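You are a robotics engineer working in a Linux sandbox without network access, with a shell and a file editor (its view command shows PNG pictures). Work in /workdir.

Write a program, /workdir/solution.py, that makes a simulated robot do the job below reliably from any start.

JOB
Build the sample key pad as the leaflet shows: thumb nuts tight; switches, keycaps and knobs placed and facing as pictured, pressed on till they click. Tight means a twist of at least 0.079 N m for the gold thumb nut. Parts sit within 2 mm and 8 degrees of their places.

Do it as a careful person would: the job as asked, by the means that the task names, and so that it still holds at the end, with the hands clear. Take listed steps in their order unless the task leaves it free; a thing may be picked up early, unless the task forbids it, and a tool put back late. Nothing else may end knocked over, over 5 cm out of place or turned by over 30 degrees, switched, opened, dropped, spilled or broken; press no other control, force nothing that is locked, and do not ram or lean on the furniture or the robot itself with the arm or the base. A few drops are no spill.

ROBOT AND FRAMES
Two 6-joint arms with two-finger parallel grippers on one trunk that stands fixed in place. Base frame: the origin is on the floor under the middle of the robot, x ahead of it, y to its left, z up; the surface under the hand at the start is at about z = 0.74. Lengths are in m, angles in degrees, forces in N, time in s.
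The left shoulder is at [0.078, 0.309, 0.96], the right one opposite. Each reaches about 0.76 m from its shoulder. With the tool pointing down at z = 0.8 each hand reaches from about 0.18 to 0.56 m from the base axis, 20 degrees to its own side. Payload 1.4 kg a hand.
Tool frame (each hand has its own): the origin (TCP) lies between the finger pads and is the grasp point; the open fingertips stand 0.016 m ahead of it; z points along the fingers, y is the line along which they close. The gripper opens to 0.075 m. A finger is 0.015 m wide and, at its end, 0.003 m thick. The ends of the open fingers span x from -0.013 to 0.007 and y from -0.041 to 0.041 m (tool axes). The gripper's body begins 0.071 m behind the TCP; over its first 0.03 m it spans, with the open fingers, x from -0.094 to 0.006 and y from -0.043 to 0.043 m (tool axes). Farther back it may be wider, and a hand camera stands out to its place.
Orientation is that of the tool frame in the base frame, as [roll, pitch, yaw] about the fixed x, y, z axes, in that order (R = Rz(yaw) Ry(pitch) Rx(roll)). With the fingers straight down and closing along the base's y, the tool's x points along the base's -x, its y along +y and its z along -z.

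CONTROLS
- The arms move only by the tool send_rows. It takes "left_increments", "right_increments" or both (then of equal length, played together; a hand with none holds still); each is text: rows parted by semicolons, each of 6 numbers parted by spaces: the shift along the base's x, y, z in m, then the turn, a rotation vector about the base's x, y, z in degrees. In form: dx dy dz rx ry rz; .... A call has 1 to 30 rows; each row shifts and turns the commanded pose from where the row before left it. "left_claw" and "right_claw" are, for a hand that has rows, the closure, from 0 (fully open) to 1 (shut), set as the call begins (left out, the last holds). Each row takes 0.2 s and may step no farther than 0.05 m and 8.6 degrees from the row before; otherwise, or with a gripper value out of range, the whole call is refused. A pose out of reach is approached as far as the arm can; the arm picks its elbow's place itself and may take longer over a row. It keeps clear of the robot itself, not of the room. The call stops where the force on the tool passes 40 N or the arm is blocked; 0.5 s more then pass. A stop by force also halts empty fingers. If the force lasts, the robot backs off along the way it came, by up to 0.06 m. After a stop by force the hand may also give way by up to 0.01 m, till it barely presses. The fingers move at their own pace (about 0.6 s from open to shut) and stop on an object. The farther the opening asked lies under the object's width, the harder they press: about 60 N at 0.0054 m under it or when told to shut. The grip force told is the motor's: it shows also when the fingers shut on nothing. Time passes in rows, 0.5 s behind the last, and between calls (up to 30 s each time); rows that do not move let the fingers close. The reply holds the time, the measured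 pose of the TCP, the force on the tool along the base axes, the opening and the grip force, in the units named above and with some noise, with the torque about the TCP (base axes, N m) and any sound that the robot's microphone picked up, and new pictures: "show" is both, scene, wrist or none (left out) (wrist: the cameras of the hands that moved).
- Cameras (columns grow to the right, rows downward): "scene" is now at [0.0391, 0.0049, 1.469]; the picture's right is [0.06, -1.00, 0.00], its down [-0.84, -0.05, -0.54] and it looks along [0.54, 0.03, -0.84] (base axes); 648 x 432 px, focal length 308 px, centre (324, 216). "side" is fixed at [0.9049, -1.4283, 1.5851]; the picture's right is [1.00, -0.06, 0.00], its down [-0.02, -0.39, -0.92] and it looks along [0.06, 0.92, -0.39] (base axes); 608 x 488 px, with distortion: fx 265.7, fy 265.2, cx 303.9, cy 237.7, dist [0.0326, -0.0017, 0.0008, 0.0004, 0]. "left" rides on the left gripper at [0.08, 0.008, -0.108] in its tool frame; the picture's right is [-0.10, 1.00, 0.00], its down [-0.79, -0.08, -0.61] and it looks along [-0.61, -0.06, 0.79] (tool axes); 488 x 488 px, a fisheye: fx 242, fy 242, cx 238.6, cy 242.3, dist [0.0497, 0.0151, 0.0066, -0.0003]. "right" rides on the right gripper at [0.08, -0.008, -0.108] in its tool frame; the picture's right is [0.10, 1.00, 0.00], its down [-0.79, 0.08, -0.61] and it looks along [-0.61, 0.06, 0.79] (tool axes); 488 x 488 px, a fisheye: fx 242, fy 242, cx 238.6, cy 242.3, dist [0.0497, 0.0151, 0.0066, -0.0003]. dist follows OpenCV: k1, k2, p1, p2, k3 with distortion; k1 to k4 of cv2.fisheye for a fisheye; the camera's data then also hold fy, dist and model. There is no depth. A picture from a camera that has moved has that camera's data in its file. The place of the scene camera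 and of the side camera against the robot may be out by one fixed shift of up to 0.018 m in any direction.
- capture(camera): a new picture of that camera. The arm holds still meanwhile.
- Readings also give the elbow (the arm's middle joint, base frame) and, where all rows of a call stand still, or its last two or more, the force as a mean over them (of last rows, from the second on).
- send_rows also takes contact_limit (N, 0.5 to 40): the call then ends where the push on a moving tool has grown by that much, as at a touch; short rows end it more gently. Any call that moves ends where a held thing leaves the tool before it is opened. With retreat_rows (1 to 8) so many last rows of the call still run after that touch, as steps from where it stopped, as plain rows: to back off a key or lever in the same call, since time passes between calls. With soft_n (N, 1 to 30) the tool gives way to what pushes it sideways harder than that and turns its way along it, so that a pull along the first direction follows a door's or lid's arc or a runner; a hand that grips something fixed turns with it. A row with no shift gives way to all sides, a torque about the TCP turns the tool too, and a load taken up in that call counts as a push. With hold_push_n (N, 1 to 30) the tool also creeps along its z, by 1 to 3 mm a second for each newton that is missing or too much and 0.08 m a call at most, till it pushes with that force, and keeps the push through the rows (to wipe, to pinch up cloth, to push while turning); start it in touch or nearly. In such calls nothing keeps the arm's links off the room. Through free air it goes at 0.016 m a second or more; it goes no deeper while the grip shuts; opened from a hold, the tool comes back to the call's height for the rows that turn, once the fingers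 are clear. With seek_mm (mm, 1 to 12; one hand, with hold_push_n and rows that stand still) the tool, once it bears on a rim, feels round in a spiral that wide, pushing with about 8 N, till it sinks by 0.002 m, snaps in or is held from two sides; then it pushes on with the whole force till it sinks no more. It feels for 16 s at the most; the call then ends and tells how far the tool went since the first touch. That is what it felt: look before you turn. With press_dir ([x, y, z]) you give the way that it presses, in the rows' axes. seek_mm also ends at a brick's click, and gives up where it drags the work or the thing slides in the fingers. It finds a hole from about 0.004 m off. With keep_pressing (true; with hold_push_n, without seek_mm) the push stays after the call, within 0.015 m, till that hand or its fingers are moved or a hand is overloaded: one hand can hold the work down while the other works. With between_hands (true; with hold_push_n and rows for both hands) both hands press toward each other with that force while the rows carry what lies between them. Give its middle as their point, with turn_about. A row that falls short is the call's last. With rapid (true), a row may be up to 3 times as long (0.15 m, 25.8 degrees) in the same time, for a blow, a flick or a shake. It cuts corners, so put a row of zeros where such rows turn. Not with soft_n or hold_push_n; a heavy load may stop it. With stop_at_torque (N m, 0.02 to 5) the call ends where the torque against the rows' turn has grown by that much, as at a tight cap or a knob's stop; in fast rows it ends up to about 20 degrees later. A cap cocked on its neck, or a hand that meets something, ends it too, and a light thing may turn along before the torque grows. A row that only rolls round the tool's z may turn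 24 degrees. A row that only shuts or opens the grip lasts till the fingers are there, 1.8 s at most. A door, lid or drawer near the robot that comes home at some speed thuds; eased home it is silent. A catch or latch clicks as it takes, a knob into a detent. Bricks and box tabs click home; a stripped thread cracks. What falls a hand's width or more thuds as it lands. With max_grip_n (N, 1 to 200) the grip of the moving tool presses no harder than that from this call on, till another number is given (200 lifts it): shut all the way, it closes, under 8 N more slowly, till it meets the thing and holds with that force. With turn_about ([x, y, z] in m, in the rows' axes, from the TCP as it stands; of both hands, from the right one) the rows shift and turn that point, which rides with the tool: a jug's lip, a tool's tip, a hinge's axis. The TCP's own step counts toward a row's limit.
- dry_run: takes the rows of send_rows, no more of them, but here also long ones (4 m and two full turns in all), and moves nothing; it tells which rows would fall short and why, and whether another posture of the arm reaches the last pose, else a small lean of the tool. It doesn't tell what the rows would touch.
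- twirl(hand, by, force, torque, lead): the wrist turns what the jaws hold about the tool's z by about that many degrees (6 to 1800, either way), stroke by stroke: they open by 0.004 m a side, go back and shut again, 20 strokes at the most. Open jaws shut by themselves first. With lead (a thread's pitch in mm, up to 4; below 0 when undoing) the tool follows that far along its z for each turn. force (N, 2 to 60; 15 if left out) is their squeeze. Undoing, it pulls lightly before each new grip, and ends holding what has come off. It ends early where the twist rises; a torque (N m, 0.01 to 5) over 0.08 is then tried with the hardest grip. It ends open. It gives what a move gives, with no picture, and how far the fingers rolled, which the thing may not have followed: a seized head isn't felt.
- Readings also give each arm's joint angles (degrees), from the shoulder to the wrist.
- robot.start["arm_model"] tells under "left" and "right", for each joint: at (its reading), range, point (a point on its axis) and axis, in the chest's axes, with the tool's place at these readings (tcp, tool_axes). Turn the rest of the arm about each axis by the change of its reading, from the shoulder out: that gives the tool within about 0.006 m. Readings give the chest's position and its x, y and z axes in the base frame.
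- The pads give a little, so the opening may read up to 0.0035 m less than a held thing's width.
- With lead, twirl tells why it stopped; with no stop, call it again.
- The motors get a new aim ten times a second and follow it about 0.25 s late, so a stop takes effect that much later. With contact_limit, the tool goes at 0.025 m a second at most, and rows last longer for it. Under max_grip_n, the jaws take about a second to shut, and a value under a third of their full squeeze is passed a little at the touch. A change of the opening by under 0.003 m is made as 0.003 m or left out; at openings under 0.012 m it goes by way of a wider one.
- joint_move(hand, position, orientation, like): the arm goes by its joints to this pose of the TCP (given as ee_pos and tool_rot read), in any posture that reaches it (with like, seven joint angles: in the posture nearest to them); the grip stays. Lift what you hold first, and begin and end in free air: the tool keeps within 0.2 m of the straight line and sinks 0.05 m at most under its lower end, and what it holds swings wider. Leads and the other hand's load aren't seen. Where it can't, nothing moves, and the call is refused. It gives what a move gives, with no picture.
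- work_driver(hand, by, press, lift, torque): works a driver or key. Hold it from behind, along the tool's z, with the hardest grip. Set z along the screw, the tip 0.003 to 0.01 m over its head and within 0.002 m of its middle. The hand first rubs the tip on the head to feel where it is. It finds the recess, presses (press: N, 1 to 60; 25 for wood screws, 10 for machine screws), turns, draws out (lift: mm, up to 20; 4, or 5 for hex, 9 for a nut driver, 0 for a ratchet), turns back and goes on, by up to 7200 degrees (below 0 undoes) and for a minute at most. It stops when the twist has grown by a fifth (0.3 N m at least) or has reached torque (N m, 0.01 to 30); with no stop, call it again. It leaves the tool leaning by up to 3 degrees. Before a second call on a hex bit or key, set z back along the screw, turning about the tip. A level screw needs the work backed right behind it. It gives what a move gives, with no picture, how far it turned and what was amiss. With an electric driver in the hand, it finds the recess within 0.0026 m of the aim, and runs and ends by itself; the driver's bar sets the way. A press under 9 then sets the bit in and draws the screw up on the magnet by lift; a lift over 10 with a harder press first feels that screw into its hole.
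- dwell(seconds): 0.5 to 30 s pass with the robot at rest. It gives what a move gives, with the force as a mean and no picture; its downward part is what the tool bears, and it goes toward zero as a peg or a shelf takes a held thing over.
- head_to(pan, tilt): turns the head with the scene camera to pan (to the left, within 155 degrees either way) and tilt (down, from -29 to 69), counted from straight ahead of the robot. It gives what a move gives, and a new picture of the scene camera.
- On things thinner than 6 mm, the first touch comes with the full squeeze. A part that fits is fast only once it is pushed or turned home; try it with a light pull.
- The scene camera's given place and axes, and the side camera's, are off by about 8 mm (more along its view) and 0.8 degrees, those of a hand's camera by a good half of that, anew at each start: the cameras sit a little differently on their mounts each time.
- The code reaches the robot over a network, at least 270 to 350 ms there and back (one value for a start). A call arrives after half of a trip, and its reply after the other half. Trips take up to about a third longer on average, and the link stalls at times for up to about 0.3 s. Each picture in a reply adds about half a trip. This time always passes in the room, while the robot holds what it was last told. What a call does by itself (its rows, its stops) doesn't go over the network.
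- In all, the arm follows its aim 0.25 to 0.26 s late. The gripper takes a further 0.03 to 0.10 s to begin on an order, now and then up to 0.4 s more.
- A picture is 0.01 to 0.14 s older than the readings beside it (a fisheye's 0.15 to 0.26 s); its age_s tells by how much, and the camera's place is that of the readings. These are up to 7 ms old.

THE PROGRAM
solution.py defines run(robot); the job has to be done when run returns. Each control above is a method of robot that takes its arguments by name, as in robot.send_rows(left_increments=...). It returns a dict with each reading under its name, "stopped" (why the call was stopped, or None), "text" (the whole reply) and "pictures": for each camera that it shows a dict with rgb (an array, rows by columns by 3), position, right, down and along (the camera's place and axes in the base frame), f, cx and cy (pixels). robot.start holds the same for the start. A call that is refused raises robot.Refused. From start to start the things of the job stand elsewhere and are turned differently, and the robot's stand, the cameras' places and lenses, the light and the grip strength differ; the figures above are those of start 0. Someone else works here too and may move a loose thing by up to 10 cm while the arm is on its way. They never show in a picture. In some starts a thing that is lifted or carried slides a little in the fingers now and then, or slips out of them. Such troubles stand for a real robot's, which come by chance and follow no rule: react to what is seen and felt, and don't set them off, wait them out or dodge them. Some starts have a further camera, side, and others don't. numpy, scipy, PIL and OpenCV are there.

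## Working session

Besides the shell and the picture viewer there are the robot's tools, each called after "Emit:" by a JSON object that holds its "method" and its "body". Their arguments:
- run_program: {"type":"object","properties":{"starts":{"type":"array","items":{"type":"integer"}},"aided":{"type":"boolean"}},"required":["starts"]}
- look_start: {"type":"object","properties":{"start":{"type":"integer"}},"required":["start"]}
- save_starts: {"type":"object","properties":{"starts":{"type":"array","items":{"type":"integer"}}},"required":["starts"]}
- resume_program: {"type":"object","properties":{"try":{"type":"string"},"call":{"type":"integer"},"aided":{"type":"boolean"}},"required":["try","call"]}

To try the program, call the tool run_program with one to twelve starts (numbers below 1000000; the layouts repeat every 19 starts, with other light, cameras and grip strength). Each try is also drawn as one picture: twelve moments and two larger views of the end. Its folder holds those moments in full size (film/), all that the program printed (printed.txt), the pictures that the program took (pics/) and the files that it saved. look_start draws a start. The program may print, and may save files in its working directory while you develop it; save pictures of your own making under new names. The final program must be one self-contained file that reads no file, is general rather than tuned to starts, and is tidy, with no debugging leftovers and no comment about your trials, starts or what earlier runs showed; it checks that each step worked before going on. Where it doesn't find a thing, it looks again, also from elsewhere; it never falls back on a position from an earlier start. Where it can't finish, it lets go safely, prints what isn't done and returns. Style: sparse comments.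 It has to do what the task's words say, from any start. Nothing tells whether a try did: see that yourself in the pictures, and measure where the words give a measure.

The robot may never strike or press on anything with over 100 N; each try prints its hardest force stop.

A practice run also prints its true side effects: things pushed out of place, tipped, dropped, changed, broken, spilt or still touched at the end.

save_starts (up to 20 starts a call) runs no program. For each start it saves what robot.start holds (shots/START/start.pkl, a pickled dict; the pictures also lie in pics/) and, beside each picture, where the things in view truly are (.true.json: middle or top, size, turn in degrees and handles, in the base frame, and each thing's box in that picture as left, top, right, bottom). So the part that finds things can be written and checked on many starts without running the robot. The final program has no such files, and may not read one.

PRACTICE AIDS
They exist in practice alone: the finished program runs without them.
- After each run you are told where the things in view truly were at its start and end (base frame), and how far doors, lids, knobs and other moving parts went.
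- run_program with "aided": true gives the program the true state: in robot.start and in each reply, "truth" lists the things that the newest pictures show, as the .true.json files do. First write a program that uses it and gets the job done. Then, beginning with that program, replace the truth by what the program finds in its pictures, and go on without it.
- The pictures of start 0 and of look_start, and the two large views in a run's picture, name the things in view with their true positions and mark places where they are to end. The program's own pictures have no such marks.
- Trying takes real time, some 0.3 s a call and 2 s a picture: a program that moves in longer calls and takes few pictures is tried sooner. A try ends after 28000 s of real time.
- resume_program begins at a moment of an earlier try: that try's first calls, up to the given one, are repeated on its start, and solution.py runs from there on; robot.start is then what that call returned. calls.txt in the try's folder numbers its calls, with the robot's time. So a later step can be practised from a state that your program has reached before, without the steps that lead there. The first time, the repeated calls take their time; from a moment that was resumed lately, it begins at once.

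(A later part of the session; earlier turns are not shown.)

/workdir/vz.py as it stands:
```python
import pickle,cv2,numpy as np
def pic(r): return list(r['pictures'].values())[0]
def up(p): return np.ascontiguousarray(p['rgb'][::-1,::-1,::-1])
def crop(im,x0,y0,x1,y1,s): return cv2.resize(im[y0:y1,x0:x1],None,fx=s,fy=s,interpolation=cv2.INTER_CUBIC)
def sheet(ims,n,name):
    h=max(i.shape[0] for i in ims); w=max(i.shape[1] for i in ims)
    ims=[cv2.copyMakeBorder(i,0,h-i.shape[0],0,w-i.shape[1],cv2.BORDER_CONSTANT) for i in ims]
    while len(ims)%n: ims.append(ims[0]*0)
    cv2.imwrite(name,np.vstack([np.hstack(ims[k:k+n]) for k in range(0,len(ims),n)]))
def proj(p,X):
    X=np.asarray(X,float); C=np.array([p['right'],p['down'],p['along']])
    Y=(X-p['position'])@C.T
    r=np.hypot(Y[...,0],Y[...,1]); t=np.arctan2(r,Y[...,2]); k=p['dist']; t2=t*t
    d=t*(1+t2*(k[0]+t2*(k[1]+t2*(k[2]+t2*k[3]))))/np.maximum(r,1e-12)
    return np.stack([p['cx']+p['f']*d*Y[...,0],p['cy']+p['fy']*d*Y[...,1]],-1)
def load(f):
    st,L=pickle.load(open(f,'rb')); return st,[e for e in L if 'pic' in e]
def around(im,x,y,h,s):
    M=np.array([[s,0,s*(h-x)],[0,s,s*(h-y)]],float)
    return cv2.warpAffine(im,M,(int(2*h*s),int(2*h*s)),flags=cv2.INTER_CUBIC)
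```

```bash
cd /workdir; cat src/i_job.py src/z_run.py; cat mk.sh dev.py exp/trace.py
```

```text
# ---------------------------------------------------------------- building the key pad

# In mm: the heights on the base at which a part sits home and at which it meets the rim of its place,
# how far off it is set on that rim to feel its height, and how near it has to be to go in.
Mate = namedtuple('Mate', 'home rim aside play')
MATES = dict(board=Mate(RAILS, STUD_TOP, 0, .9), plate=Mate(RAILS + BOARD_THICK, STUD_TOP, 0, .9),
             nut=Mate(PLATE_TOP, STUD_TOP, 4.5, .9), switch=Mate(18.6, PLATE_TOP, 4, .9),
             cap=Mate(30, 33.3, 5, 1.2), knob=Mate(24.6, 36, 5.5, .8))
SWING, STROKES = 104, 11
TIGHT, WRIST_FRICTION = .079, .065  # N m


class Hole:
    """Where a hole may still be, as a cloud of guesses of its shift and turn, thinned out by each miss."""

    def __init__(self, play, lever):
        self.scale = np.array([1, 1, np.radians(lever)]) / play
        self.guesses = np.random.default_rng(0).standard_t(5, (500, 3)) * [.9, .8, .5 if lever > 20 else 0]
        self.guesses[0], self.weights = 0, np.ones(500)

    def near(self, offsets):
        return np.exp(-.5 * (((self.guesses - offsets[..., None, :]) * self.scale) ** 2).sum(-1))

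    def likeliest(self):
        return self.guesses[np.argmax(self.near(self.guesses) @ self.weights)]

    def not_at(self, where):
        self.weights *= 1 - .85 * self.near(where)


class Job(Handler):
    def __init__(self, robot):
        super().__init__(robot)
        self.home = None
        self.steps = [('base', None, 0), ('board', None, 0), ('plate', None, 0)] + \
            [('nut', 'gold', x) for x in STUDS] + [('switch', c, x) for c, x in zip(SWITCHES, KEYS)] + \
            [('cap', c, x) for c, x in zip(CAPS, KEYS)] + [('knob', 'silver', x) for x in SHAFTS]

    def build(self):
        if not self.ready:
            self.get_bearings(self.arms[0])
        while self.steps:
            for attempt in range(8):
                try:
                    self.recover()
                    self.step(*self.steps[0])
                    break
                except Stuck:
                    if attempt == 7:
                        raise
            self.steps.pop(0)

    def step(self, kind, colour, x):
        if kind == 'base':
            return self.place_base()
        if len(self.ready) < 2:
            self.get_bearings(self.arms[1])
        if self.base.T is None or not close(self.home, self.base.T, 25, 15):
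            self.place_base()
        seat = pose([x * MM, 0, MATES[kind].home * MM])
        spare = [t for t in self.long + self.small if (t.kind, t.colour) == (kind, colour) and t.seat is None]
        thing = min(spare, key=lambda t: 9 if t.T is None else apart(t.place, carry(self.base.T, seat[:3, 3])))
        arm, seat = self.fetch(thing, self.goal_finder(thing, seat))
        if thing.long:
            self.thread(arm, seat)
        elif kind == 'nut':
            self.screw_on(arm, seat)
        else:
            self.press_on(arm, seat)
        self.check(arm, thing, seat)

    def site(self):
        """The best place for the base within reach of both hands, and the things that lie in its way."""
        self.heights()
        room, things, best = room_map(self.tops > 0), self.lying_about(self.base), []
        for x, y, yaw in product(np.arange(.315, .37, .01), np.arange(-.05, .065, .01), range(-20, 21, 5)):
            T = pose([x, y, TABLE], rz(yaw - 90))
            outline = carry(T, self.base.outline)
            blockers = [t for t in things if apart(t.place, (x, y)) < .25
                        and (np.abs(carry(inv(T) @ t.T, t.outline)[:, :2]) < [.109, .041]).all(1).any()]
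            cost = 700 * np.hypot(1.5 * (x - .32), y) + .8 * abs(yaw) + sum(100 if t.long else 30 for t in blockers)
            if outline[:, 0].min() > .282:
                best.append((cost + 2e4 * max(0, .012 - room[cells(outline)].min()), T, blockers))
        return min(best, key=lambda b: b[0])[1:]

    def place_base(self):
        if self.base.T is None:
            self.search(self.base)
        for _ in range(12):
            site, blockers = self.site()
            self.reserved = footprint(carry(site, self.base.corners), .02)
            if not blockers:
                break
            self.fetch(min(blockers, key=lambda t: not t.long))
        else:
            raise Stuck('cannot clear a place for the base')

        def goal_for(arm, G):
            return next((T for T in (site, site @ pose(R=rz(180)))
                         if all(arm.reaches(lifted(T @ G, dz)) is not None for dz in (0, .03))), None)
        self.put(*self.fetch(self.base, goal_for))
        if apart(self.base.place, site[:3, 3]) > .015:
            raise Stuck('the base is not where it was put')
        self.home = self.base.T

    def goal_finder(self, thing, seat):
        """A function that gives the seat, turned if the part allows, to which an arm can bring it with a grip."""
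        seats, known = [seat @ pose(R=rz(a)) for a in range(0, 360, max(thing.symmetry, 15))], {}

        def suits(arm, S):
            P = self.base.T @ S
            if thing.kind == 'nut':
                bearing = arm.bearing(P[:3, 3])
                if abs(wrap(yaw_of(P) + 180 - bearing - SWING)) > 7.6:
                    return False
                poses = [pose(P[:3, 3], facing(bearing + a)) for a in np.linspace(-SWING, SWING, 9)]
            elif thing.long or abs(S[0, 1]) < .1:
                poses = [P]
            else:
                return False
            key = arm, tuple(P.round(2).ravel())
            if key not in known:
                known[key] = all(arm.reaches(T, 4) is not None for T in poses + [lifted(P, .03)])
            return known[key]

        def goal_for(arm, G):
            if G[2, 2] > -(.8 if thing.long else .99):
                return None
            return next((S for S in seats if suits(arm, S @ G)), None)
        return goal_for

    def see_pad(self, view, blockers, prior=None):
        """A fit of the base with all that is on it, or None."""
        T, sigma = (upright(self.base.T), spread(3, .3, 1.5, 1.5)) if prior is None else (prior, spread(1, .2, .7, .05))
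        sigma[3] /= 6  # so narrow a thing shows little of its roll
        fit = view.locate(self.base.shape, inv(view.eye) @ T, sigma, view.hand + blockers)
        return fit if fit.quality > .42 else None

    def sight(self, arm, seat, height=None):
        """Where the seat is, from a picture that also shows the part in the hand, whose height over it may be known."""
        kind = arm.held.kind
        for _ in range(4):
            view = arm.snap()
            blockers = self.see_held(view)
            fit = self.see_pad(view, blockers)
            if fit:
                last, self.base.T = self.base.T, view.eye @ fit.T
                if close(last, self.base.T, 4, 2):
                    break
        else:
            self.search(self.base, self.base.place)
            raise Stuck('the base has been moved')
        if height is not None:
            above = (inv(self.base.T @ seat) @ arm.tool() @ arm.hold)[2, 3] - height * MM
            ray = carry(self.base.T, seat[:3, 3]) - view.eye[:3, 3]
            fit = self.see_pad(view, blockers, pose(ray / ray[2] * above) @ self.base.T) or fit
        layer = dict(nut=self.base, knob=self.board).get(kind, self.plate)
        T = fit.T
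        if self.plate.seat is not None:
            at = np.eye(4) if layer is self.base else layer.seat
            others = [s for t in self.long + self.small if t is not layer and t.seat is not None
                      for s in moved(t.shape.solids, T @ t.seat)]
            fit = view.refine(SHAPES[layer.kind], T @ at, T @ at, spread(.5, .02, .3, .02), view.hand + blockers + others)
            T = fit.T @ inv(at) if fit.quality > .4 else T
        return view.eye @ T @ seat

    def run_up(self, arm, T):
        """Tool poses that bring the part down to T rolling, so that the sideways joints come to rest alike each time."""
        roll = turn(rz(arm.bearing(T[:3, 3]))[:, 0] * np.radians(2))
        return pose(T[:3, 3] + .005 * UP, roll @ T[:3, :3]) @ inv(arm.hold), T @ inv(arm.hold)

    def peck(self, arm, target, shift, rim, depth=11):
        """Come down on the target, shifted (mm, mm, degrees). Returns how far off it the part stops, and how high."""
        T = target @ pose([shift[0] * MM, shift[1] * MM, rim * MM], rz(shift[2]))
        P, now = T @ inv(arm.hold), arm.tool()
        arm.go(lifted(now, max(0, P[2, 3] + .006 - now[2, 3])), *self.run_up(arm, lifted(T, .004)),
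               lifted(P, -depth * MM), step=.0035)
        if arm.dropped() and not arm.clicked:
            raise Stuck('the %s slipped out' % arm.held.name)
        return self.landing(arm, target)

    def landing(self, arm, target):
        d = offset(target, arm.tool() @ arm.hold)
        return np.r_[d[:2] / MM, np.degrees(d[5])], d[2] / MM

    def thread(self, arm, seat):
        """Lower the board or the plate over both studs."""
        mate = MATES[arm.held.kind]
        rim, hole, bias = mate.rim - mate.home, Hole(mate.play, STUDS[1]), np.zeros(3)
        for attempt in range(16):
            if attempt % 8 == 0:
                sides = [self.base.T @ seat @ pose([0, y, .026]) for y in (-.045, .045)]
                sides = [T for T in sides if arm.reaches(T @ inv(arm.hold), 3) is not None]
                if not sides:
                    break
                side = min(sides, key=lambda T: (T @ inv(arm.hold))[:3, 0] @ (T - self.base.T)[:3, 3])
                arm.go(lifted(arm.tool(), .015 * bool(attempt)), step=.008)
                self.travel(arm, lifted(side, .005) @ inv(arm.hold))
                arm.go(*self.run_up(arm, side), step=.0035)
                target = self.sight(arm, seat)
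                arm.go(target @ pose([0, 0, (rim + 12) * MM]) @ inv(arm.hold), step=.01)
            aim = hole.likeliest()
            landed, height = self.peck(arm, target, aim + bias, rim, 7)
            if height < rim - 2.5:
                arm.go(lifted(arm.tool(), -(min(height, 9) + 8) * MM), step=.004)
                self.see_held(arm.snap())
                if np.abs(carry(inv(target) @ arm.tool() @ arm.hold, np.outer(STUDS, [MM, 0, 0]))[:, 2]).max() < .005:
                    return self.let_go(arm)
            hole.not_at(landed)
            bias += .5 * (aim - landed).clip(-2, 2)
        raise Stuck('the %s does not go over the studs' % arm.held.name)

    def entries(self, arm, seat):
        """Feel for the seat with a small part. Yields the seat's pose each time that the part has sunk in or clicked."""
        mate = MATES[arm.held.kind]
        rim, hole, bias = mate.rim - mate.home, Hole(mate.play, 0), np.zeros(3)
        self.travel(arm, self.base.T @ seat @ pose([0, 0, (rim + 14) * MM]) @ inv(arm.hold))
        target, level = self.sight(arm, seat), False
        aside = inv(seat)[:3, :3] @ [0, mate.aside, 0]
        for attempt in range(20):
            aim = hole.likeliest() if level else aside
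            landed, height = self.peck(arm, target, aim + bias, rim)
            if arm.clicked or level and height < rim - 1.3:
                yield target
                level = False
                continue
            bias[:2] += (.5 if level else .3) * (aim - landed)[:2].clip(-2, 2)
            target = self.sight(arm, seat, height if level else rim)
            landed = self.landing(arm, target)[0] * [1, 1, 0]
            if level:
                hole.not_at(landed)
            level = attempt % 8 < 7 and (level or np.hypot(*landed[:2]) > 2.5)
        raise Stuck('the %s does not go in' % arm.held.name)

    def bear_down(self, arm, point, forces):
        for force in forces:
            if not arm.clicked:
                arm.press(point, force)
                if arm.stopped:
                    break

    def press_on(self, arm, seat):
        """Press the part in with the grip and, if the fingertips meet the plate before it clicks, from above."""
        thing, mate = arm.held, MATES[arm.held.kind]
        for target in self.entries(arm, seat):
            self.bear_down(arm, target[:3, 3], (10, 18, 24))
            if arm.clicked:
                break
            arm.press(target[:3, 3], 5)
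            height = self.landing(arm, target)[1]
            if height < mate.rim - mate.home - 1.5 and \
                    np.hypot(*self.landing(arm, self.sight(arm, seat, height))[0][:2]) < 2:
                break
        R, top = arm.tool()[:3, :3], carry(arm.tool() @ arm.hold, thing.corners[:, 2].max() * UP)
        self.let_go(arm)
        for _ in range(3):
            if not arm.clicked:
                P = pose(top - R @ TIP, R)
                arm.go(lifted(P, .014), step=.008)
                arm.jaws(0)
                arm.go(lifted(P, -.007), step=.0035)
                self.bear_down(arm, top, (18, 24, 29, 33))
                arm.go(lifted(P, .018), step=.008)

    def screw_on(self, arm, seat):
        nut = arm.held
        for _ in self.entries(arm, seat):
            start = arm.tool()
            axis = (start @ arm.hold)[:3, 3]
            lead = wrap(yaw_of(start) + 180 - arm.bearing(axis))
            first, last = min(0, SWING - lead), -SWING - lead
            arm.spin(start, axis, 0, last, 3, 8)
            height = arm.tool()[2, 3]
            arm.go(lifted(arm.tool(), .007), step=.004)
            if arm.tool()[2, 3] - height < .0035:
                break
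            self.travel(arm, lifted(start, .015))
        arm.send([arm.solve(pose(axis, rz(last)) @ pose(-axis) @ start, arm.q)] * 2)
        arm.held = None
        for stroke in range(1, 2 * STROKES):
            arm.spin(start, axis, last, first, 0, 20, 2, claw=nut.opening + .002, rapid=True)
            turned = self.tighten(arm, start, axis, first) if stroke >= STROKES else first
            if turned is None:
                arm.held = nut
                return self.let_go(arm)
            arm.spin(start, axis, turned, last, 0, 16, 5, claw=0, max_grip_n=8, rapid=True)
            if arm.stopped or arm.width < .009:
                break
        arm.held = nut
        raise Stuck('the nut does not draw tight')

    def tighten(self, arm, start, axis, angle):
        """Turn the nut a little at a time with a hard grip. Returns None once it is tight, else the angle reached."""
        arm.jaws(0)
        twists = [0]
        for _ in range(10):
            arm.spin(start, axis, angle, angle - 4, 0, 2)
            angle -= 4
            twists.append(abs(arm.command[5] - arm.q[5]) * STIFFNESS[5] - WRIST_FRICTION)
            if np.mean(twists[-2:]) > 2.5 * TIGHT:
                return None
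        return None if np.mean(sorted(twists)[-2:]) > 2 * TIGHT else angle

    def check(self, arm, thing, seat):
        """See that the thing sits on its seat, unless that was heard or felt. From then on it is part of the base."""
        whole = Shape().add(self.base.shape).add(thing.shape, seat)
        for attempt in range(3):
            if thing.kind == 'nut' or arm.clicked:
                break
            view = next(iter(self.look(arm, self.base.place, 70 * (-1) ** attempt, 0, .2)), None) if attempt else None
            view = view or arm.snap()
            T = inv(view.eye) @ upright(self.base.T)
            T = view.locate(whole, T, spread(2, .3, 1, 1.5), view.hand).T @ seat
            sigma = spread(2, 2) if thing.long else spread(1, 2, 3, 1)
            fit = view.locate(thing.shape, T, sigma, view.hand + moved(self.base.shape.solids, T @ inv(seat)))
            if fit.quality > (.5 if thing.long else .35) and close(T, fit.T, 3.5, 2.5 if thing.long else 9):
                break
        else:
            if thing.long:
                thing.rests(view.eye @ fit.T)
            raise Stuck('the %s does not sit right' % thing.name)
        thing.seat, self.base.shape = seat, whole

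    def finish(self):
        """Leave nothing in the hands, and the hands clear."""
        for tidy in (self.recover, lambda: [self.park(arm) for arm in self.arms]):
            try:
                tidy()
            except Stuck as trouble:
                print('While clearing up:', trouble)


def run(robot):
    job = Job(robot)
    try:
        job.build()
    except (Stuck, robot.Refused) as trouble:
        print('Stopped:', trouble)
        print('Not done:', ', '.join((colour + ' ' if colour else '') + kind for kind, colour, _ in job.steps))
    job.finish()
#!/bin/sh
# mk.sh UNTIL [run/ck_NN] [extra.py]: dev build that stops before step UNTIL (0..16; 99 = all)
sh lib.sh
{ cat lib.py dev.py exp/trace.py; echo "UNTIL = $1"; if [ -n "$2" ]; then echo "RESUME = '/workdir/runs/$2.pkl'"; else echo "RESUME = None"; fi; [ -n "$3" ] && cat "$3"; } > solution.py
python3 -m py_compile solution.py


# ================================================================ DEV ONLY
import pickle, resource, os, time, traceback
np.set_printoptions(precision=2, suppress=True, linewidth=170)


class Rec:
    def __init__(self, robot):
        self.robot, self.start, self.Refused, self.n, self.log, self.truth = robot, robot.start, robot.Refused, 0, [], robot.start.get('truth')
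        self.t = 0

    def __getattr__(self, name):
        if name.startswith('__'):

        def call(**kw):
            self.n += 1
            r = getattr(self.robot, name)(**kw)
            self.t = r.get('time_s', self.t)
            if r.get('truth'):
                self.truth = r['truth']
            self.log.append((self.n, name, kw, {k: v for k, v in r.items() if k != 'pictures'}))
            extra = [l for l in r.get('text', '').split('\n') if l and not l.startswith(('stops so far', 'left_', 'right_', 'time_s', 'chest', 'head pan', 'left joints', 'right joints'))]
            if extra and name != 'capture':
                say('   >>', name, ' | '.join(extra)[:300])
            return r
        return call


REC = None
VIEWS = []


def say(*a):
    with open('dev.txt', 'a') as f:
        print('[%d %.0fs]' % (REC.n, REC.t), *a, file=f)


_snap = Arm.snap


def snap(self):
    v = _snap(self)
    v.n, v.fits = REC.n, []
    VIEWS.append(dict(n=REC.n, side=self.side, q=v.q, width=self.width, grip=self.grip.copy(), cal=self.cal.copy(), fits=v.fits))
    return v


Arm.snap = snap
_locate = View.locate


def locate(self, shape, T, sigma, blockers, *a, **k):
    f = _locate(self, shape, T, sigma, blockers, *a, **k)
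    name = next((n for n, s in SHAPES.items() if s is shape), None)
    if name and hasattr(self, 'fits'):
        self.fits.append((name, T, f.T, f.quality, f.count))
    return f


View.locate = locate


_send = Arm.send
SENT = []


def send(self, commands, *a, **k):
    text = _send(self, commands, *a, **k)
    r = self.reply
    SENT.append((REC.n, self.side, self.command.copy(), self.q.copy(), np.r_[r[self.side + '_ft_force'], r[self.side + '_ft_torque']]))
    return text


Arm.send = send


class Pk(pickle.Pickler):
    def persistent_id(self, o):
        if o is REC:
            return 'robot'
        for n, s in SHAPES.items():
            if o is s:
                return 'shape:' + n
        if isinstance(o, type) and globals().get(o.__name__) is o:
            return 'class:' + o.__name__


class Un(pickle.Unpickler):
    def persistent_load(self, k):
        return REC if k == 'robot' else SHAPES[k[6:]] if k.startswith('shape:') else globals()[k[6:]]


def checkpoint(job, name):
    with open('ck_%s.pkl' % name, 'wb') as f:
        Pk(f).dump((REC.n, job))
    say('checkpoint', name)


def restore(path):
    REC.n, job = Un(open(path, 'rb')).load()
    job.__dict__.setdefault('home', job.base.T)
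    for a in job.arms:
        a.__dict__.setdefault('clicked', False)
    for t in job.long + job.small:
        for k, v in Thing(t.kind, t.colour).__dict__.items():
            if k not in t.__dict__ or k == 'spec':
                setattr(t, k, v)
    return job


def dev_run(robot, main):
    global REC
    REC = Rec(robot)
    t0 = time.time()
    try:
        main(REC)
    except BaseException:
        say(traceback.format_exc())
        print(traceback.format_exc()[-600:])
    finally:
        print('calls', REC.n, 'pictures', len(VIEWS), 'sim', REC.t, 'MB', resource.getrusage(resource.RUSAGE_SELF).ru_maxrss // 1024, 'cpu', round(time.process_time()), 'real', round(time.time() - t0))
        start = {k: v for k, v in robot.start.items()}
        pickle.dump((start, REC.log, VIEWS), open('log.pkl', 'wb'))
        pickle.dump(SENT, open('sent.pkl', 'wb'))


def mmdeg(d):
    return np.r_[d[:3] / MM, np.degrees(d[3:])].round(1)


def trace(cls, name, after=None, before=None):
    old = getattr(cls, name)

    def new(self, *a, **k):
        b = before(self, *a, **k) if before else None
        r = old(self, *a, **k)
        if after:
            after(self, r, b, *a, **k)
        return r
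    setattr(cls, name, new)


def desc(arm, P):
    h = yaw_of(P @ pose(R=rz(90))) - 90
    return '%s at %s swing %d tilt %d' % (arm.side, (P[:3, 3] / MM).round(), wrap(h - arm.bearing(P[:3, 3])), np.degrees(np.arccos(np.clip(-P[2, 2], -1, 1))))


def true_of(thing):
    key = {'base': 'pad base', 'board': 'pad board', 'plate': 'switch plate'}.get(thing.kind) or thing.colour
    ts = [t for t in REC.truth or [] if key in t['name'] and (thing.long or thing.kind.replace('cap', 'keycap') in t['name'])]
    return [(t['centre'], t['yaw'], t['tilt']) for t in ts]


trace(Job, 'step', before=lambda s, *a: say('=== STEP', *a))
trace(Job, 'get_bearings', lambda s, r, b, arm: say('bearings', arm.side, np.degrees(arm.cal[:6]), 'missing', [t.name for t in s.long + s.small if t.T is None and t.seat is None],
                                                    'sightings', len(s.calibration.sightings), 'misfit', np.percentile(s.calibration.misfit, [50, 90])))
trace(Job, 'site', lambda s, r, b: say('site', r[0][:2, 3], yaw_of(r[0]), [t.name for t in r[1]]))
trace(Job, 'plan', lambda s, r, b, t, g: say('plan', t.name, 'tilt %d' % tilt_of(t.T), desc(r[0], t.T @ r[1]), 'clash %d' % s.clash_meter(t)(t.T @ r[1]), 'direct' if r[2] is None else 'via ' + desc(r[0], r[2] @ r[1])))
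trace(Job, 'confirm', lambda s, r, b, arm, t: say('  confirm', t.name, r, 'pics', REC.n - b[1], 'q %.2f' % VIEWS[-1]['fits'][-1][3], 'moved', mmdeg(offset(b[0], t.T))), lambda s, arm, t: (t.T, REC.n))
trace(Job, 'grip', before=lambda s, arm, t, G: say('  grip miss', ((carry(t.T @ G, TIP) - carry(arm.tool(), TIP)) / MM).round(1), 'q %.2f' % VIEWS[-1]['fits'][-1][3]),
      after=lambda s, r, b, arm, t, G: say('  grip', r, 'w %.1f' % (arm.width / MM), *(['off', mmdeg(offset(np.eye(4), arm.hold @ t.squared(G)))] if r else [])))
trace(Job, 'see_held', lambda s, r, b, v: say('    held q', ['%.2f' % f[3] for f in v.fits[-2:]], mmdeg(offset(b, v.arm.hold))), lambda s, v: v.arm.hold)
trace(Job, 'see_pad', lambda s, r, b, v, *a: say('    pad', r and ('q %.2f' % r.quality, mmdeg(offset(s.base.T, v.eye @ r.T)))))
trace(Job, 'sight', lambda s, r, b, arm, seat, h=None: say('  sight', '' if h is None else 'T', 'layer', mmdeg(offset(s.base.T @ seat, r))[[0, 1, 5]], 'part', mmdeg(offset(r, arm.tool() @ arm.hold))))
trace(Job, 'peck', lambda s, r, b, arm, T, shift, rim, *a, **k: say('  peck aim', shift.round(1), 'landed', r[0].round(1), 'over rim %.1f' % (r[1] - rim), 'Fz %.1f' % arm.force[2]))
trace(Arm, 'press', lambda s, r, b, p, f: say('  press', f, 'Fz %.1f' % s.force[2], 'moved', ((s.tool() - b)[:3, 3] / MM).round(1)), lambda s, *a: s.tool())
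trace(Arm, 'spin', lambda s, r, b, st, ax, a0, a1, *a, **k: a1 < a0 and say('  spin %d %d' % (a0, a1), 'lag %.1f' % np.degrees(s.command[5] - s.q[5]), 'Tz', s.reply[s.side + '_ft_torque'][2], 'w %.1f' % (s.width / MM), 'at', ((s.tool() - st)[:3, 3] / MM).round(1)))
trace(Job, 'put', lambda s, r, b, arm, T: say('  put', b.name, mmdeg(offset(T, b.T))), lambda s, arm, T: arm.held)
trace(Job, 'search', lambda s, r, b, t, *a: say('  found', t.name, t.place, 'tilt %d' % tilt_of(t.T), true_of(t)), lambda s, t, *a: say('  SEARCH', t.name))
trace(Job, 'check', lambda s, r, b, arm, t, seat: say('  checked', t.name, arm.clicked, *(['q %.2f' % VIEWS[-1]['fits'][-1][3], mmdeg(offset(*VIEWS[-1]['fits'][-1][1:3]))] if REC.n > b else []), true_of(t), true_of(s.base)), lambda *a: REC.n)
_init = Stuck.__init__
Stuck.__init__ = lambda s, m: (_init(s, m), say('  STUCK', m))[0]
_recover = Job.recover
LAST = [None]


def recover(self):
    if len(self.steps) != LAST[0]:
        LAST[0] = len(self.steps)
        checkpoint(self, '%02d' % (15 - len(self.steps)))
        if 15 - len(self.steps) >= UNTIL:
            raise KeyboardInterrupt
    _recover(self)


Job.recover = recover


def main(robot):
    job = restore(RESUME) if RESUME else Job(robot)
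    try:
        try:
            job.build()
        except (Stuck, robot.Refused) as trouble:
            print('Stopped:', trouble, job.steps[0])
            say('STOPPED', trouble)
        if REC.truth and job.base.T is not None and not any(a.held for a in job.arms):
            job.look(job.arms[1], job.base.place, 0, 10, .2)
            say('FINAL', [(t['name'], t['centre'], t['yaw'], t['tilt']) for t in REC.truth])
        job.finish()
        say('END')
    except KeyboardInterrupt:
        pass


def run(robot):
    dev_run(robot, main)
```

```bash
cd /workdir; export OMP_NUM_THREADS=1 OPENBLAS_NUM_THREADS=1; . ./f.sh; cat f.sh; f 043_start72 560 1045 170 | grep -v "held q\|    pad " | head -150
```

```text
f () 
{ 
    awk -v a=$2 -v b=$3 '{n=substr($1,2)+0} n>=a && n<=b' runs/$1/dev.txt | grep -v "checkpoint" | cut -c1-${4:-165}
}
[560 1272s]   press 10 Fz 11.1 moved [-0.6 -0.1 -1.5]
[561 1274s]   press 18 Fz 21.1 moved [-0.9  0.4 -1.5]
[562 1276s]    >> send_rows heard: snap
[562 1276s]   press 24 Fz 24.3 moved [-0.4  0.2 -2.2]
[565 1280s]   checked red switch True [([0.342, 0.052, 0.766], 171.0, 0)] [([0.332, -0.006, 0.755], -99.0, 0)]
[565 1280s] === STEP switch brown -38.95
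[565 1280s] plan brown switch tilt 0 right at [288.  52. 764.] swing 51 tilt 0 clash 6 direct
[567 1283s]   confirm brown switch True pics 1 q 0.56 moved [ 1.8 -0.  -1.4 -0.1 -0.3 -1.4]
[569 1286s]   grip miss [ 1.2 -0.6 -0.3] q 0.50
[572 1290s]   grip True w 14.4 off [ 0.8  0.2  0.3 -0.2  0.   0.9]
[574 1293s]   sight  layer [ 0.1 -0.2 -0.1] part [-1.1 -1.4 17.8 -0.1  0.2  0.3]
[575 1297s]   peck aim [ 0. -4.  0.] landed [ 0.3 -5.1 -0.1] over rim -1.8 Fz 5.9
[576 1297s]   sight T layer [ 0.8  0.3 -0.2] part [-0.8 -6.9  3.5 -0.6  0.5 -0.1]
[577 1301s]   peck aim [-0.1  0.3  0. ] landed [ 1.1  0.4 -0.1] over rim -3.6 Fz 2.5
[578 1303s]   press 10 Fz 11.8 moved [-0.6 -0.1 -1.4]
[579 1305s]   press 18 Fz 18.7 moved [ 0.1 -0.3 -1.7]
[580 1307s]   press 24 Fz 24.0 moved [-0.5  0.  -1.3]
[581 1309s]   press 5 Fz 8.3 moved [ 1.  -0.1  3.3]
[582 1309s]   sight T layer [ 0.4 -0.1 -0.1] part [ 1.1  0.1 -0.8 -0.2 -0.5 -0.3]
[589 1321s]   press 18 Fz 18.5 moved [-1.6  0.2 -2.7]
[590 1323s]    >> send_rows heard: snap
[590 1323s]   press 24 Fz 25.0 moved [-0.7  0.4 -2.4]
[591 1325s]   checked brown switch True [([0.339, 0.033, 0.766], 80.0, 0)] [([0.332, -0.006, 0.755], -99.0, 0)]
[591 1325s] === STEP switch blue -19.9
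[591 1325s]   SEARCH blue switch
[614 1364s]   found blue switch [ 0.46 -0.17  0.75] tilt 77 [([0.466, -0.159, 0.748], -19.0, 75)]
[614 1364s] plan blue switch tilt 77 right at [ 460. -172.  759.] swing -38 tilt 15 clash 12 via right at [ 472. -168.  758.] swing -17 tilt 50
[616 1368s]   confirm blue switch True pics 1 q 0.69 moved [-0.4  2.9 -1.8  0.   0.1  1.5]
[618 1372s]   grip miss [2.2 0.5 0.8] q 0.51
[621 1375s]   grip True w 14.8 off [-1.5  0.3 -1.7  0.2 -0.5  1.1]
[629 1388s]   confirm blue switch True pics 2 q 0.67 moved [-5.1  0.1 -1.3 -0.2  0.4  0.3]
[629 1388s]   put blue switch [ -2.7   0.3  -3.3  -0.3 -11.6   0.1]
[629 1388s] plan blue switch tilt 0 right at [ 477. -168.  761.] swing -17 tilt 0 clash 0 direct
[631 1395s]   confirm blue switch True pics 1 q 0.48 moved [ 2.7 -0.2  1.1 -0.1 -0.  -0.4]
[633 1398s]   grip miss [ 1.4 -0.3 -0.6] q 0.51
[634 1400s]    >> send_rows stopped in row 2 (right hand): the force on the tool passed its limit at 40 N (the readings are from after the stop); the commanded pose is no
[635 1401s]   grip False w 0.0
[637 1404s] plan blue switch tilt 0 right at [ 479. -166.  762.] swing 70 tilt 0 clash 0 direct
[642 1408s]   confirm blue switch False pics 4 q 0.00 moved [0. 0. 0. 0. 0. 0.]
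[642 1408s]   SEARCH blue switch
[649 1423s]   found blue switch [ 0.54 -0.06  0.75] tilt 143 [([0.548, -0.042, 0.747], 127.0, 145)]
[649 1423s] plan blue switch tilt 143 right at [533. -63. 759.] swing 10 tilt 42 clash 0 via right at [ 479. -152.  760.] swing 75 tilt 25
[652 1430s]   confirm blue switch True pics 2 q 0.57 moved [-1.4 -4.   2.5 -3.4  1.6  2.3]
[658 1440s]   grip miss [-2.2 -1.4  1.1] q 0.40
[659 1441s]   grip False w 0.0
[661 1444s] plan blue switch tilt 143 right at [522. -69. 759.] swing 7 tilt 42 clash 0 via right at [ 479. -152.  761.] swing 75 tilt 25
[666 1447s]   confirm blue switch False pics 4 q 0.38 moved [ 34.5  13.8 -10.7 168.7  18.1 -55.8]
[666 1447s]   SEARCH blue switch
[673 1458s]   found blue switch [ 0.57 -0.05  0.75] tilt 0 [([0.583, -0.036, 0.748], 111.0, 0)]
[673 1458s] plan blue switch tilt 0 right at [568. -51. 760.] swing -7 tilt 30 clash 0 via right at [427.  16. 760.] swing -40 tilt 29
[675 1463s]   confirm blue switch True pics 1 q 0.59 moved [ 0.7  0.8 -0.7 -0.   0.2  1.3]
[677 1466s]   grip miss [-2.2 -1.1 -0.9] q 0.49
[680 1470s]   grip True w 14.0 off [ 1.8  0.   0.5  0.3 -0.6  0.5]
[687 1480s]   confirm blue switch True pics 1 q 0.65 moved [ 2.6 -0.4 -0.1  0.1  0.1  0.1]
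[687 1480s]   put blue switch [ 1.7 -1.7 -0.1  0.1  0.1  0.2]
[687 1480s] plan blue switch tilt 0 left at [434.  12. 762.] swing -52 tilt 0 clash 0 direct
[691 1494s]   confirm blue switch True pics 1 q 0.53 moved [-2.  -1.5  0.2  0.1 -0.   2.9]
[693 1497s]   grip miss [-0.8 -0.1  0.6] q 0.59
[696 1500s]   grip True w 14.4 off [ 0.9 -0.  -0.8  0.2 -0.8 -0.1]
[698 1505s]   sight  layer [-0.1  0.   0.1] part [ 3.5 -1.1 14.7  0.9 -0.2 -1. ]
[699 1508s]   peck aim [4. 0. 0.] landed [ 6.  -1.5  0. ] over rim -1.5 Fz 8.0
[700 1508s]   sight T layer [-0.2 -0.1  0. ] part [ 5.1 -3.   3.9 -0.5  0.3  0.5]
[701 1512s]   peck aim [-0.6  0.4  0. ] landed [ 0.6 -0.8 -0.1] over rim -3.4 Fz 7.3
[702 1514s]   press 10 Fz 11.7 moved [-0.9 -0.3 -0.8]
[703 1516s]   press 18 Fz 19.9 moved [-0.6 -0.2 -0.8]
[704 1518s]   press 24 Fz 28.5 moved [-0.8 -0.1 -0.9]
[705 1520s]   press 5 Fz 7.6 moved [1.5 0.1 2.3]
[706 1520s]   sight T layer [-0.2 -0.  -0. ] part [ 0.6 -0.3  0.2  0.9  1.2 -0.8]
[713 1532s]   press 18 Fz 19.3 moved [-1.5 -0.8 -1.5]
[714 1534s]    >> send_rows heard: snap
[714 1534s]   press 24 Fz 26.8 moved [-1.1 -0.  -1.4]
[715 1536s]   checked blue switch True [([0.336, 0.014, 0.766], 80.0, 0)] [([0.332, -0.006, 0.755], -99.0, 0)]
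[715 1536s] === STEP switch yellow -0.8499999999999943
[715 1536s] plan yellow switch tilt 0 right at [ 583. -243.  762.] swing -102 tilt 0 clash 0 direct
[719 1548s]   confirm yellow switch True pics 2 q 0.58 moved [ 3.9 -2.8  0.2  0.1  0.1 -1.2]
[725 1557s]   grip miss [ 2.  -1.9  1. ] q 0.56
[726 1559s]   grip False w 0.0
[728 1562s] plan yellow switch tilt 0 right at [ 586. -238.  760.] swing -13 tilt 14 clash 0 via right at [ 480. -167.  760.] swing -107 tilt 14
[733 1567s]   confirm yellow switch False pics 4 q 0.00 moved [0. 0. 0. 0. 0. 0.]
[733 1567s]   SEARCH yellow switch
[740 1580s]   found yellow switch [ 0.53 -0.23  0.75] tilt 91 [([0.543, -0.222, 0.748], 75.0, 90)]
[740 1580s]   STUCK no hand can get at the yellow switch
[740 1580s] === STEP switch yellow -0.8499999999999943
[740 1580s]   SEARCH yellow switch
[783 1648s]   found yellow switch [ 0.53 -0.23  0.75] tilt 92 [([0.543, -0.222, 0.748], 75.0, 90)]
[783 1648s]   STUCK no hand can get at the yellow switch
[783 1648s] === STEP switch yellow -0.8499999999999943
[783 1648s]   SEARCH yellow switch
[825 1714s]   found yellow switch [ 0.53 -0.23  0.75] tilt 91 [([0.543, -0.222, 0.748], 75.0, 90)]
[825 1714s]   STUCK no hand can get at the yellow switch
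[825 1714s] === STEP switch yellow -0.8499999999999943
[825 1714s]   SEARCH yellow switch
[868 1783s]   found yellow switch [ 0.53 -0.23  0.75] tilt 90 [([0.543, -0.222, 0.748], 75.0, 90)]
[868 1783s]   STUCK no hand can get at the yellow switch
[868 1783s] === STEP switch yellow -0.8499999999999943
[868 1783s]   SEARCH yellow switch
[909 1848s]   found yellow switch [ 0.53 -0.23  0.75] tilt 91 [([0.543, -0.222, 0.748], 75.0, 90)]
[909 1848s]   STUCK no hand can get at the yellow switch
[909 1848s] === STEP switch yellow -0.8499999999999943
[909 1848s]   SEARCH yellow switch
[951 1914s]   found yellow switch [ 0.53 -0.23  0.75] tilt 91 [([0.543, -0.222, 0.748], 75.0, 90)]
[951 1914s]   STUCK no hand can get at the yellow switch
[951 1914s] === STEP switch yellow -0.8499999999999943
[951 1914s]   SEARCH yellow switch
[993 1980s]   found yellow switch [ 0.53 -0.23  0.75] tilt 91 [([0.543, -0.222, 0.748], 75.0, 90)]
[993 1980s]   STUCK no hand can get at the yellow switch
[993 1980s] === STEP switch yellow -0.8499999999999943
[993 1980s]   SEARCH yellow switch
[1035 2045s]   found yellow switch [ 0.53 -0.23  0.75] tilt 90 [([0.543, -0.222, 0.748], 75.0, 90)]
[1035 2045s]   STUCK no hand can get at the yellow switch
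[1035 2045s] STOPPED no hand can get at the yellow switch
[1038 2053s] FINAL [('key pad base', [0.332, -0.006, 0.755], -99.0, 0), ('key pad board', [0.332, -0.006, 0.766], -99.0, 0), ('switch plate', [0.333, -0.006, 0.76], -99.0
[1039 2059s] END
```

```bash
cd /workdir; export OMP_NUM_THREADS=1 OPENBLAS_NUM_THREADS=1; cat g1.py dv.py tm.py; python3 g1.py 043_start72 633 725 569 618 677 693; . ./f.sh;  f 043_start72 633 636 600; grep -n "grip miss\|grip True\|grip False" runs/043_start72/dev.txt | head -30
```

```text
# g1.py run n n ...: pictures near the fingers with fits and the hand model
from dv import *
import sys
R=Run(sys.argv[1]); ims=[]
for n in map(int,sys.argv[2:]):
    n=max(k for k in R.by if k<=n); v=R.view(n); e=R.by[n]; F=v.fits
    uv=v.project(carry(v.arm.grip,TIP)); box=np.r_[uv-[55,50],uv+[55,45]]
    hs=hand_shape(e['width'],edges=True)
    im=draw(v,hs,v.arm.grip,[],s=4,box=box,more=[(SHAPES[f[0]],f[2],v.hand) for f in F[-1:]])
    s=''
    if F: d=inv(v.arm.grip)@F[-1][2]; s='%.2f %s'%(F[-1][3],(carry(d,KINDS[F[-1][0]].middle*MM*UP)/MM).round(1))
    cv2.putText(im,'%d %s'%(n,s),(3,16),0,.55,(255,255,255),1); ims.append(im)
pack(ims,W=1770)
from lib import *
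from vz import sheet,load,pickle,around,up
np.set_printoptions(precision=2,suppress=True,linewidth=170)
def draw(v,sh,T,bl=(),s=4,pad=12,more=(),box=None):
    i=v.visible(sh,T,list(bl)); uv=v.project(carry(T,sh.points[i]))
    if not len(uv): uv=v.project(carry(T,sh.points))
    lo=np.floor(uv.min(0)-pad); hi=uv.max(0)+pad
    if box is not None: lo,hi=np.array(box[:2],float),np.array(box[2:],float)
    M=np.array([[s,0,-s*lo[0]],[0,s,-s*lo[1]]],float)
    im=cv2.warpAffine((255*(v.rgb[:,:,::-1]*v.gain/255).clip(0,1)**.8).astype(np.uint8),M,tuple(((hi-lo)*s).astype(int)),flags=cv2.INTER_CUBIC)
    for pts,col in [(uv,(0,255,255))]+[(v.project(carry(T2,s2.points[v.visible(s2,T2,list(b2))])),(255,0,255)) for s2,T2,b2 in more]:
        for u in ((pts-lo)*s).round().astype(int): cv2.rectangle(im,tuple(u),tuple(u+(s>3)),col,-1)
    return np.ascontiguousarray(im[::-1,::-1])
class Fake:
    def __init__(s,st): s.start=st
def mkview(arm,e):
    arm.read(e['r']); arm.robot.capture=lambda camera:{'pictures':{camera:e['pic']}}
    return arm.snap()
import json,os
def picture(run,k,side):
    fs=sorted({int(f.split('_')[0]) for f in os.listdir(f'runs/{run}/pics')}); fs=[f for f in fs if f>0]; n=fs[k]
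    p=json.load(open(f'runs/{run}/pics/{n:03d}_{side}.json')); p['rgb']=cv2.imread(f'runs/{run}/pics/{n:03d}_{side}.png')[:,:,::-1].copy(); return p
class Run:
    """A logged try: rebuilds its views."""
    def __init__(s,run):
        s.run=run; s.start,s.log,s.views=pickle.load(open(f'runs/{run}/log.pkl','rb'))
        if 'arm_model' not in s.start or len(s.start['pictures'])<3:
            import glob
            for f in sorted(glob.glob('runs/*_'+run.split('_')[1]+'/log.pkl'))[::-1]:
                st=pickle.load(open(f,'rb'))[0]
                if 'arm_model' in st and len(st['pictures'])>=3: s.start=st; break
        s.arms={k:Arm(Fake(s.start),k) for k in ('left','right')}; s.by={e['n']:e for e in s.views}
    def view(s,n,cal=True):
        e=s.by[n]; A=s.arms[e['side']]; A.width=e['width']; A.q=e['q']
        if cal: A.grip,A.cal=e['grip'].copy(),e['cal'].copy()
        A.robot.capture=lambda camera:{'pictures':{camera:picture(s.run,[x['n'] for x in s.views].index(n)-len(s.views),camera)}}
        v=A.snap(); v.n=n; v.fits=e['fits']; return v
    def show(s,n,scale=3,box=None,names=None,pad=25):
        v=s.view(n); F=[f for f in v.fits if names is None or f[0] in names]
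        if not F: return draw(v,SHAPES['nut'],pose([0,0,9]),s=scale if box else 1,box=box or (0,0,488,400))
        if box is None:
            uv=np.vstack([v.project(carry(f[2],SHAPES[f[0]].points)) for f in F]); box=np.r_[uv.min(0)-pad,uv.max(0)+pad].clip(0,488)
        im=draw(v,SHAPES[F[0][0]],F[0][2],v.hand,s=scale,box=box,more=[(SHAPES[f[0]],f[2],v.hand) for f in F[1:]])
        cv2.putText(im,f"{n} "+' '.join('%s %.2f'%(f[0],f[3]) for f in F),(3,14),0,.45,(255,255,255),1); return im
if 'pad' not in SHAPES: SHAPES['pad']=Shape().add(SHAPES['base']).add(SHAPES['board'], pose([0, 0, RAILS * MM])).add(SHAPES['plate'], pose([0, 0, (RAILS + BOARD_THICK) * MM]))
def pack(ims,name='v/a.png',W=1700,H=1300):
    out=np.zeros((H,W,3),np.uint8); x=y=h=0; w=0
    for im in ims:
        im=im[:H,:W]
        if x+im.shape[1]>W: x=0;y+=h;h=0
        if y+im.shape[0]>H: break
        out[y:y+im.shape[0],x:x+im.shape[1]]=im; x+=im.shape[1]; h=max(h,im.shape[0]); w=max(w,x)
    cv2.imwrite(name,out[:y+h,:w])
# tm.py run [a b]: when things truly moved (aided runs)
import sys,pickle,numpy as np
st,L,V=pickle.load(open(f'/workdir/runs/{sys.argv[1]}/log.pkl','rb')); a,b=map(int,sys.argv[2:4]); key=sys.argv[4] if len(sys.argv)>4 else ''
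last={}
for n,name,kw,r in [(0,0,0,st)]+L:
    for t in r.get('truth') or []:
        k=t['name']; c=np.array(t['centre']); o=last.setdefault(k,[])
        if not any(np.abs(c-p).max()<.004 and abs(t['tilt']-q)<5 for p,q in o[-(3 if 'nut' in k or 'knob' in k else 1):]):
            if o and a<=n<=b and key in k: print(n,name,k,t['centre'],t['yaw'],'tilt',t['tilt'])
            o.append((c,t['tilt']))
[633 1398s]   grip miss [ 1.4 -0.3 -0.6] q 0.51
[634 1400s]    >> send_rows stopped in row 2 (right hand): the force on the tool passed its limit at 40 N (the readings are from after the stop); the commanded pose is now the measured one
[635 1401s]   grip False w 0.0
7:[49 102s]   grip miss [ 0.9  0.1 -0.5] q 0.80
9:[52 106s]   grip True w 10.8 off [ 0.1 -0.1  0.4 -0.3 -0.1 -0.5]
16:[64 133s]   grip miss [ 2.3 -0.1  0.1] q 0.74
18:[67 137s]   grip True w 48.6 off [-0.1 -0.  -0.3  0.4 -0.  -0.2]
27:[120 242s]   grip miss [ 2.   0.6 -0.3] q 0.76
29:[123 246s]   grip True w 10.8 off [-1.9 -0.1  0.5  0.1 -0.2 -0.3]
49:[190 365s]   grip miss [ 1.2  0.5 -0.5] q 0.77
51:[193 369s]   grip True w 45.4 off [-0.6 -0.   0.5  0.  -0.3  0.6]
62:[209 399s]   grip miss [-1.3  0.  -1.3] q 0.62
64:[212 402s]   grip True w 12.6 off [ 0.1  0.1  3.2  0.4  1.2 -0.2]
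70:[226 425s]   grip miss [-0.6 -0.7 -0.9] q 0.56
72:[229 428s]   grip True w 13.0 off [ 0.1 -0.   0.7  0.1  0.5 -0. ]
122:[285 593s]   grip miss [ 2.1  0.4 -1.3] q 0.87
124:[288 596s]   grip True w 13.0 off [-1.8  0.4  0.3  0.  -0.5  0. ]
130:[299 615s]   grip miss [ 1.1 -0.3 -0.6] q 0.43
132:[302 618s]   grip True w 12.6 off [  8.3  -0.7   2.6  -2.2 -30.7  -0.3]
231:[369 801s]   grip miss [ 1.   0.3 -0.3] q 0.55
233:[372 805s]   grip True w 13.0 off [  8.2  -1.6   2.1 -10.3 -27.8  -2.4]
329:[441 1006s]   grip miss [ 1.2 -0.3  0.5] q 0.50
331:[444 1010s]   grip True w 13.0 off [-1.   0.  -0.7 -0.  -0.1 -0. ]
371:[491 1151s]   grip miss [2.1 0.8 0.2] q 0.47
372:[492 1153s]   grip False w 2.9
375:[501 1172s]   grip miss [-0.3  0.1 -0.3] q 0.42
376:[502 1173s]   grip False w 0.0
379:[509 1184s]   grip miss [-1.9  1.8 -2.7] q 0.51
381:[512 1188s]   grip True w 14.0 off [ 1.5  0.   2.5  0.4 -0.8  1.7]
387:[533 1220s]   grip miss [ 1.  -0.7  0.7] q 0.52
389:[536 1223s]   grip True w 14.4 off [-1.3 -0.2 -0.6 -0.5 -0.6  0.9]
453:[569 1286s]   grip miss [ 1.2 -0.6 -0.3] q 0.50
455:[572 1290s]   grip True w 14.4 off [ 0.8  0.2  0.3 -0.2  0.   0.9]
```

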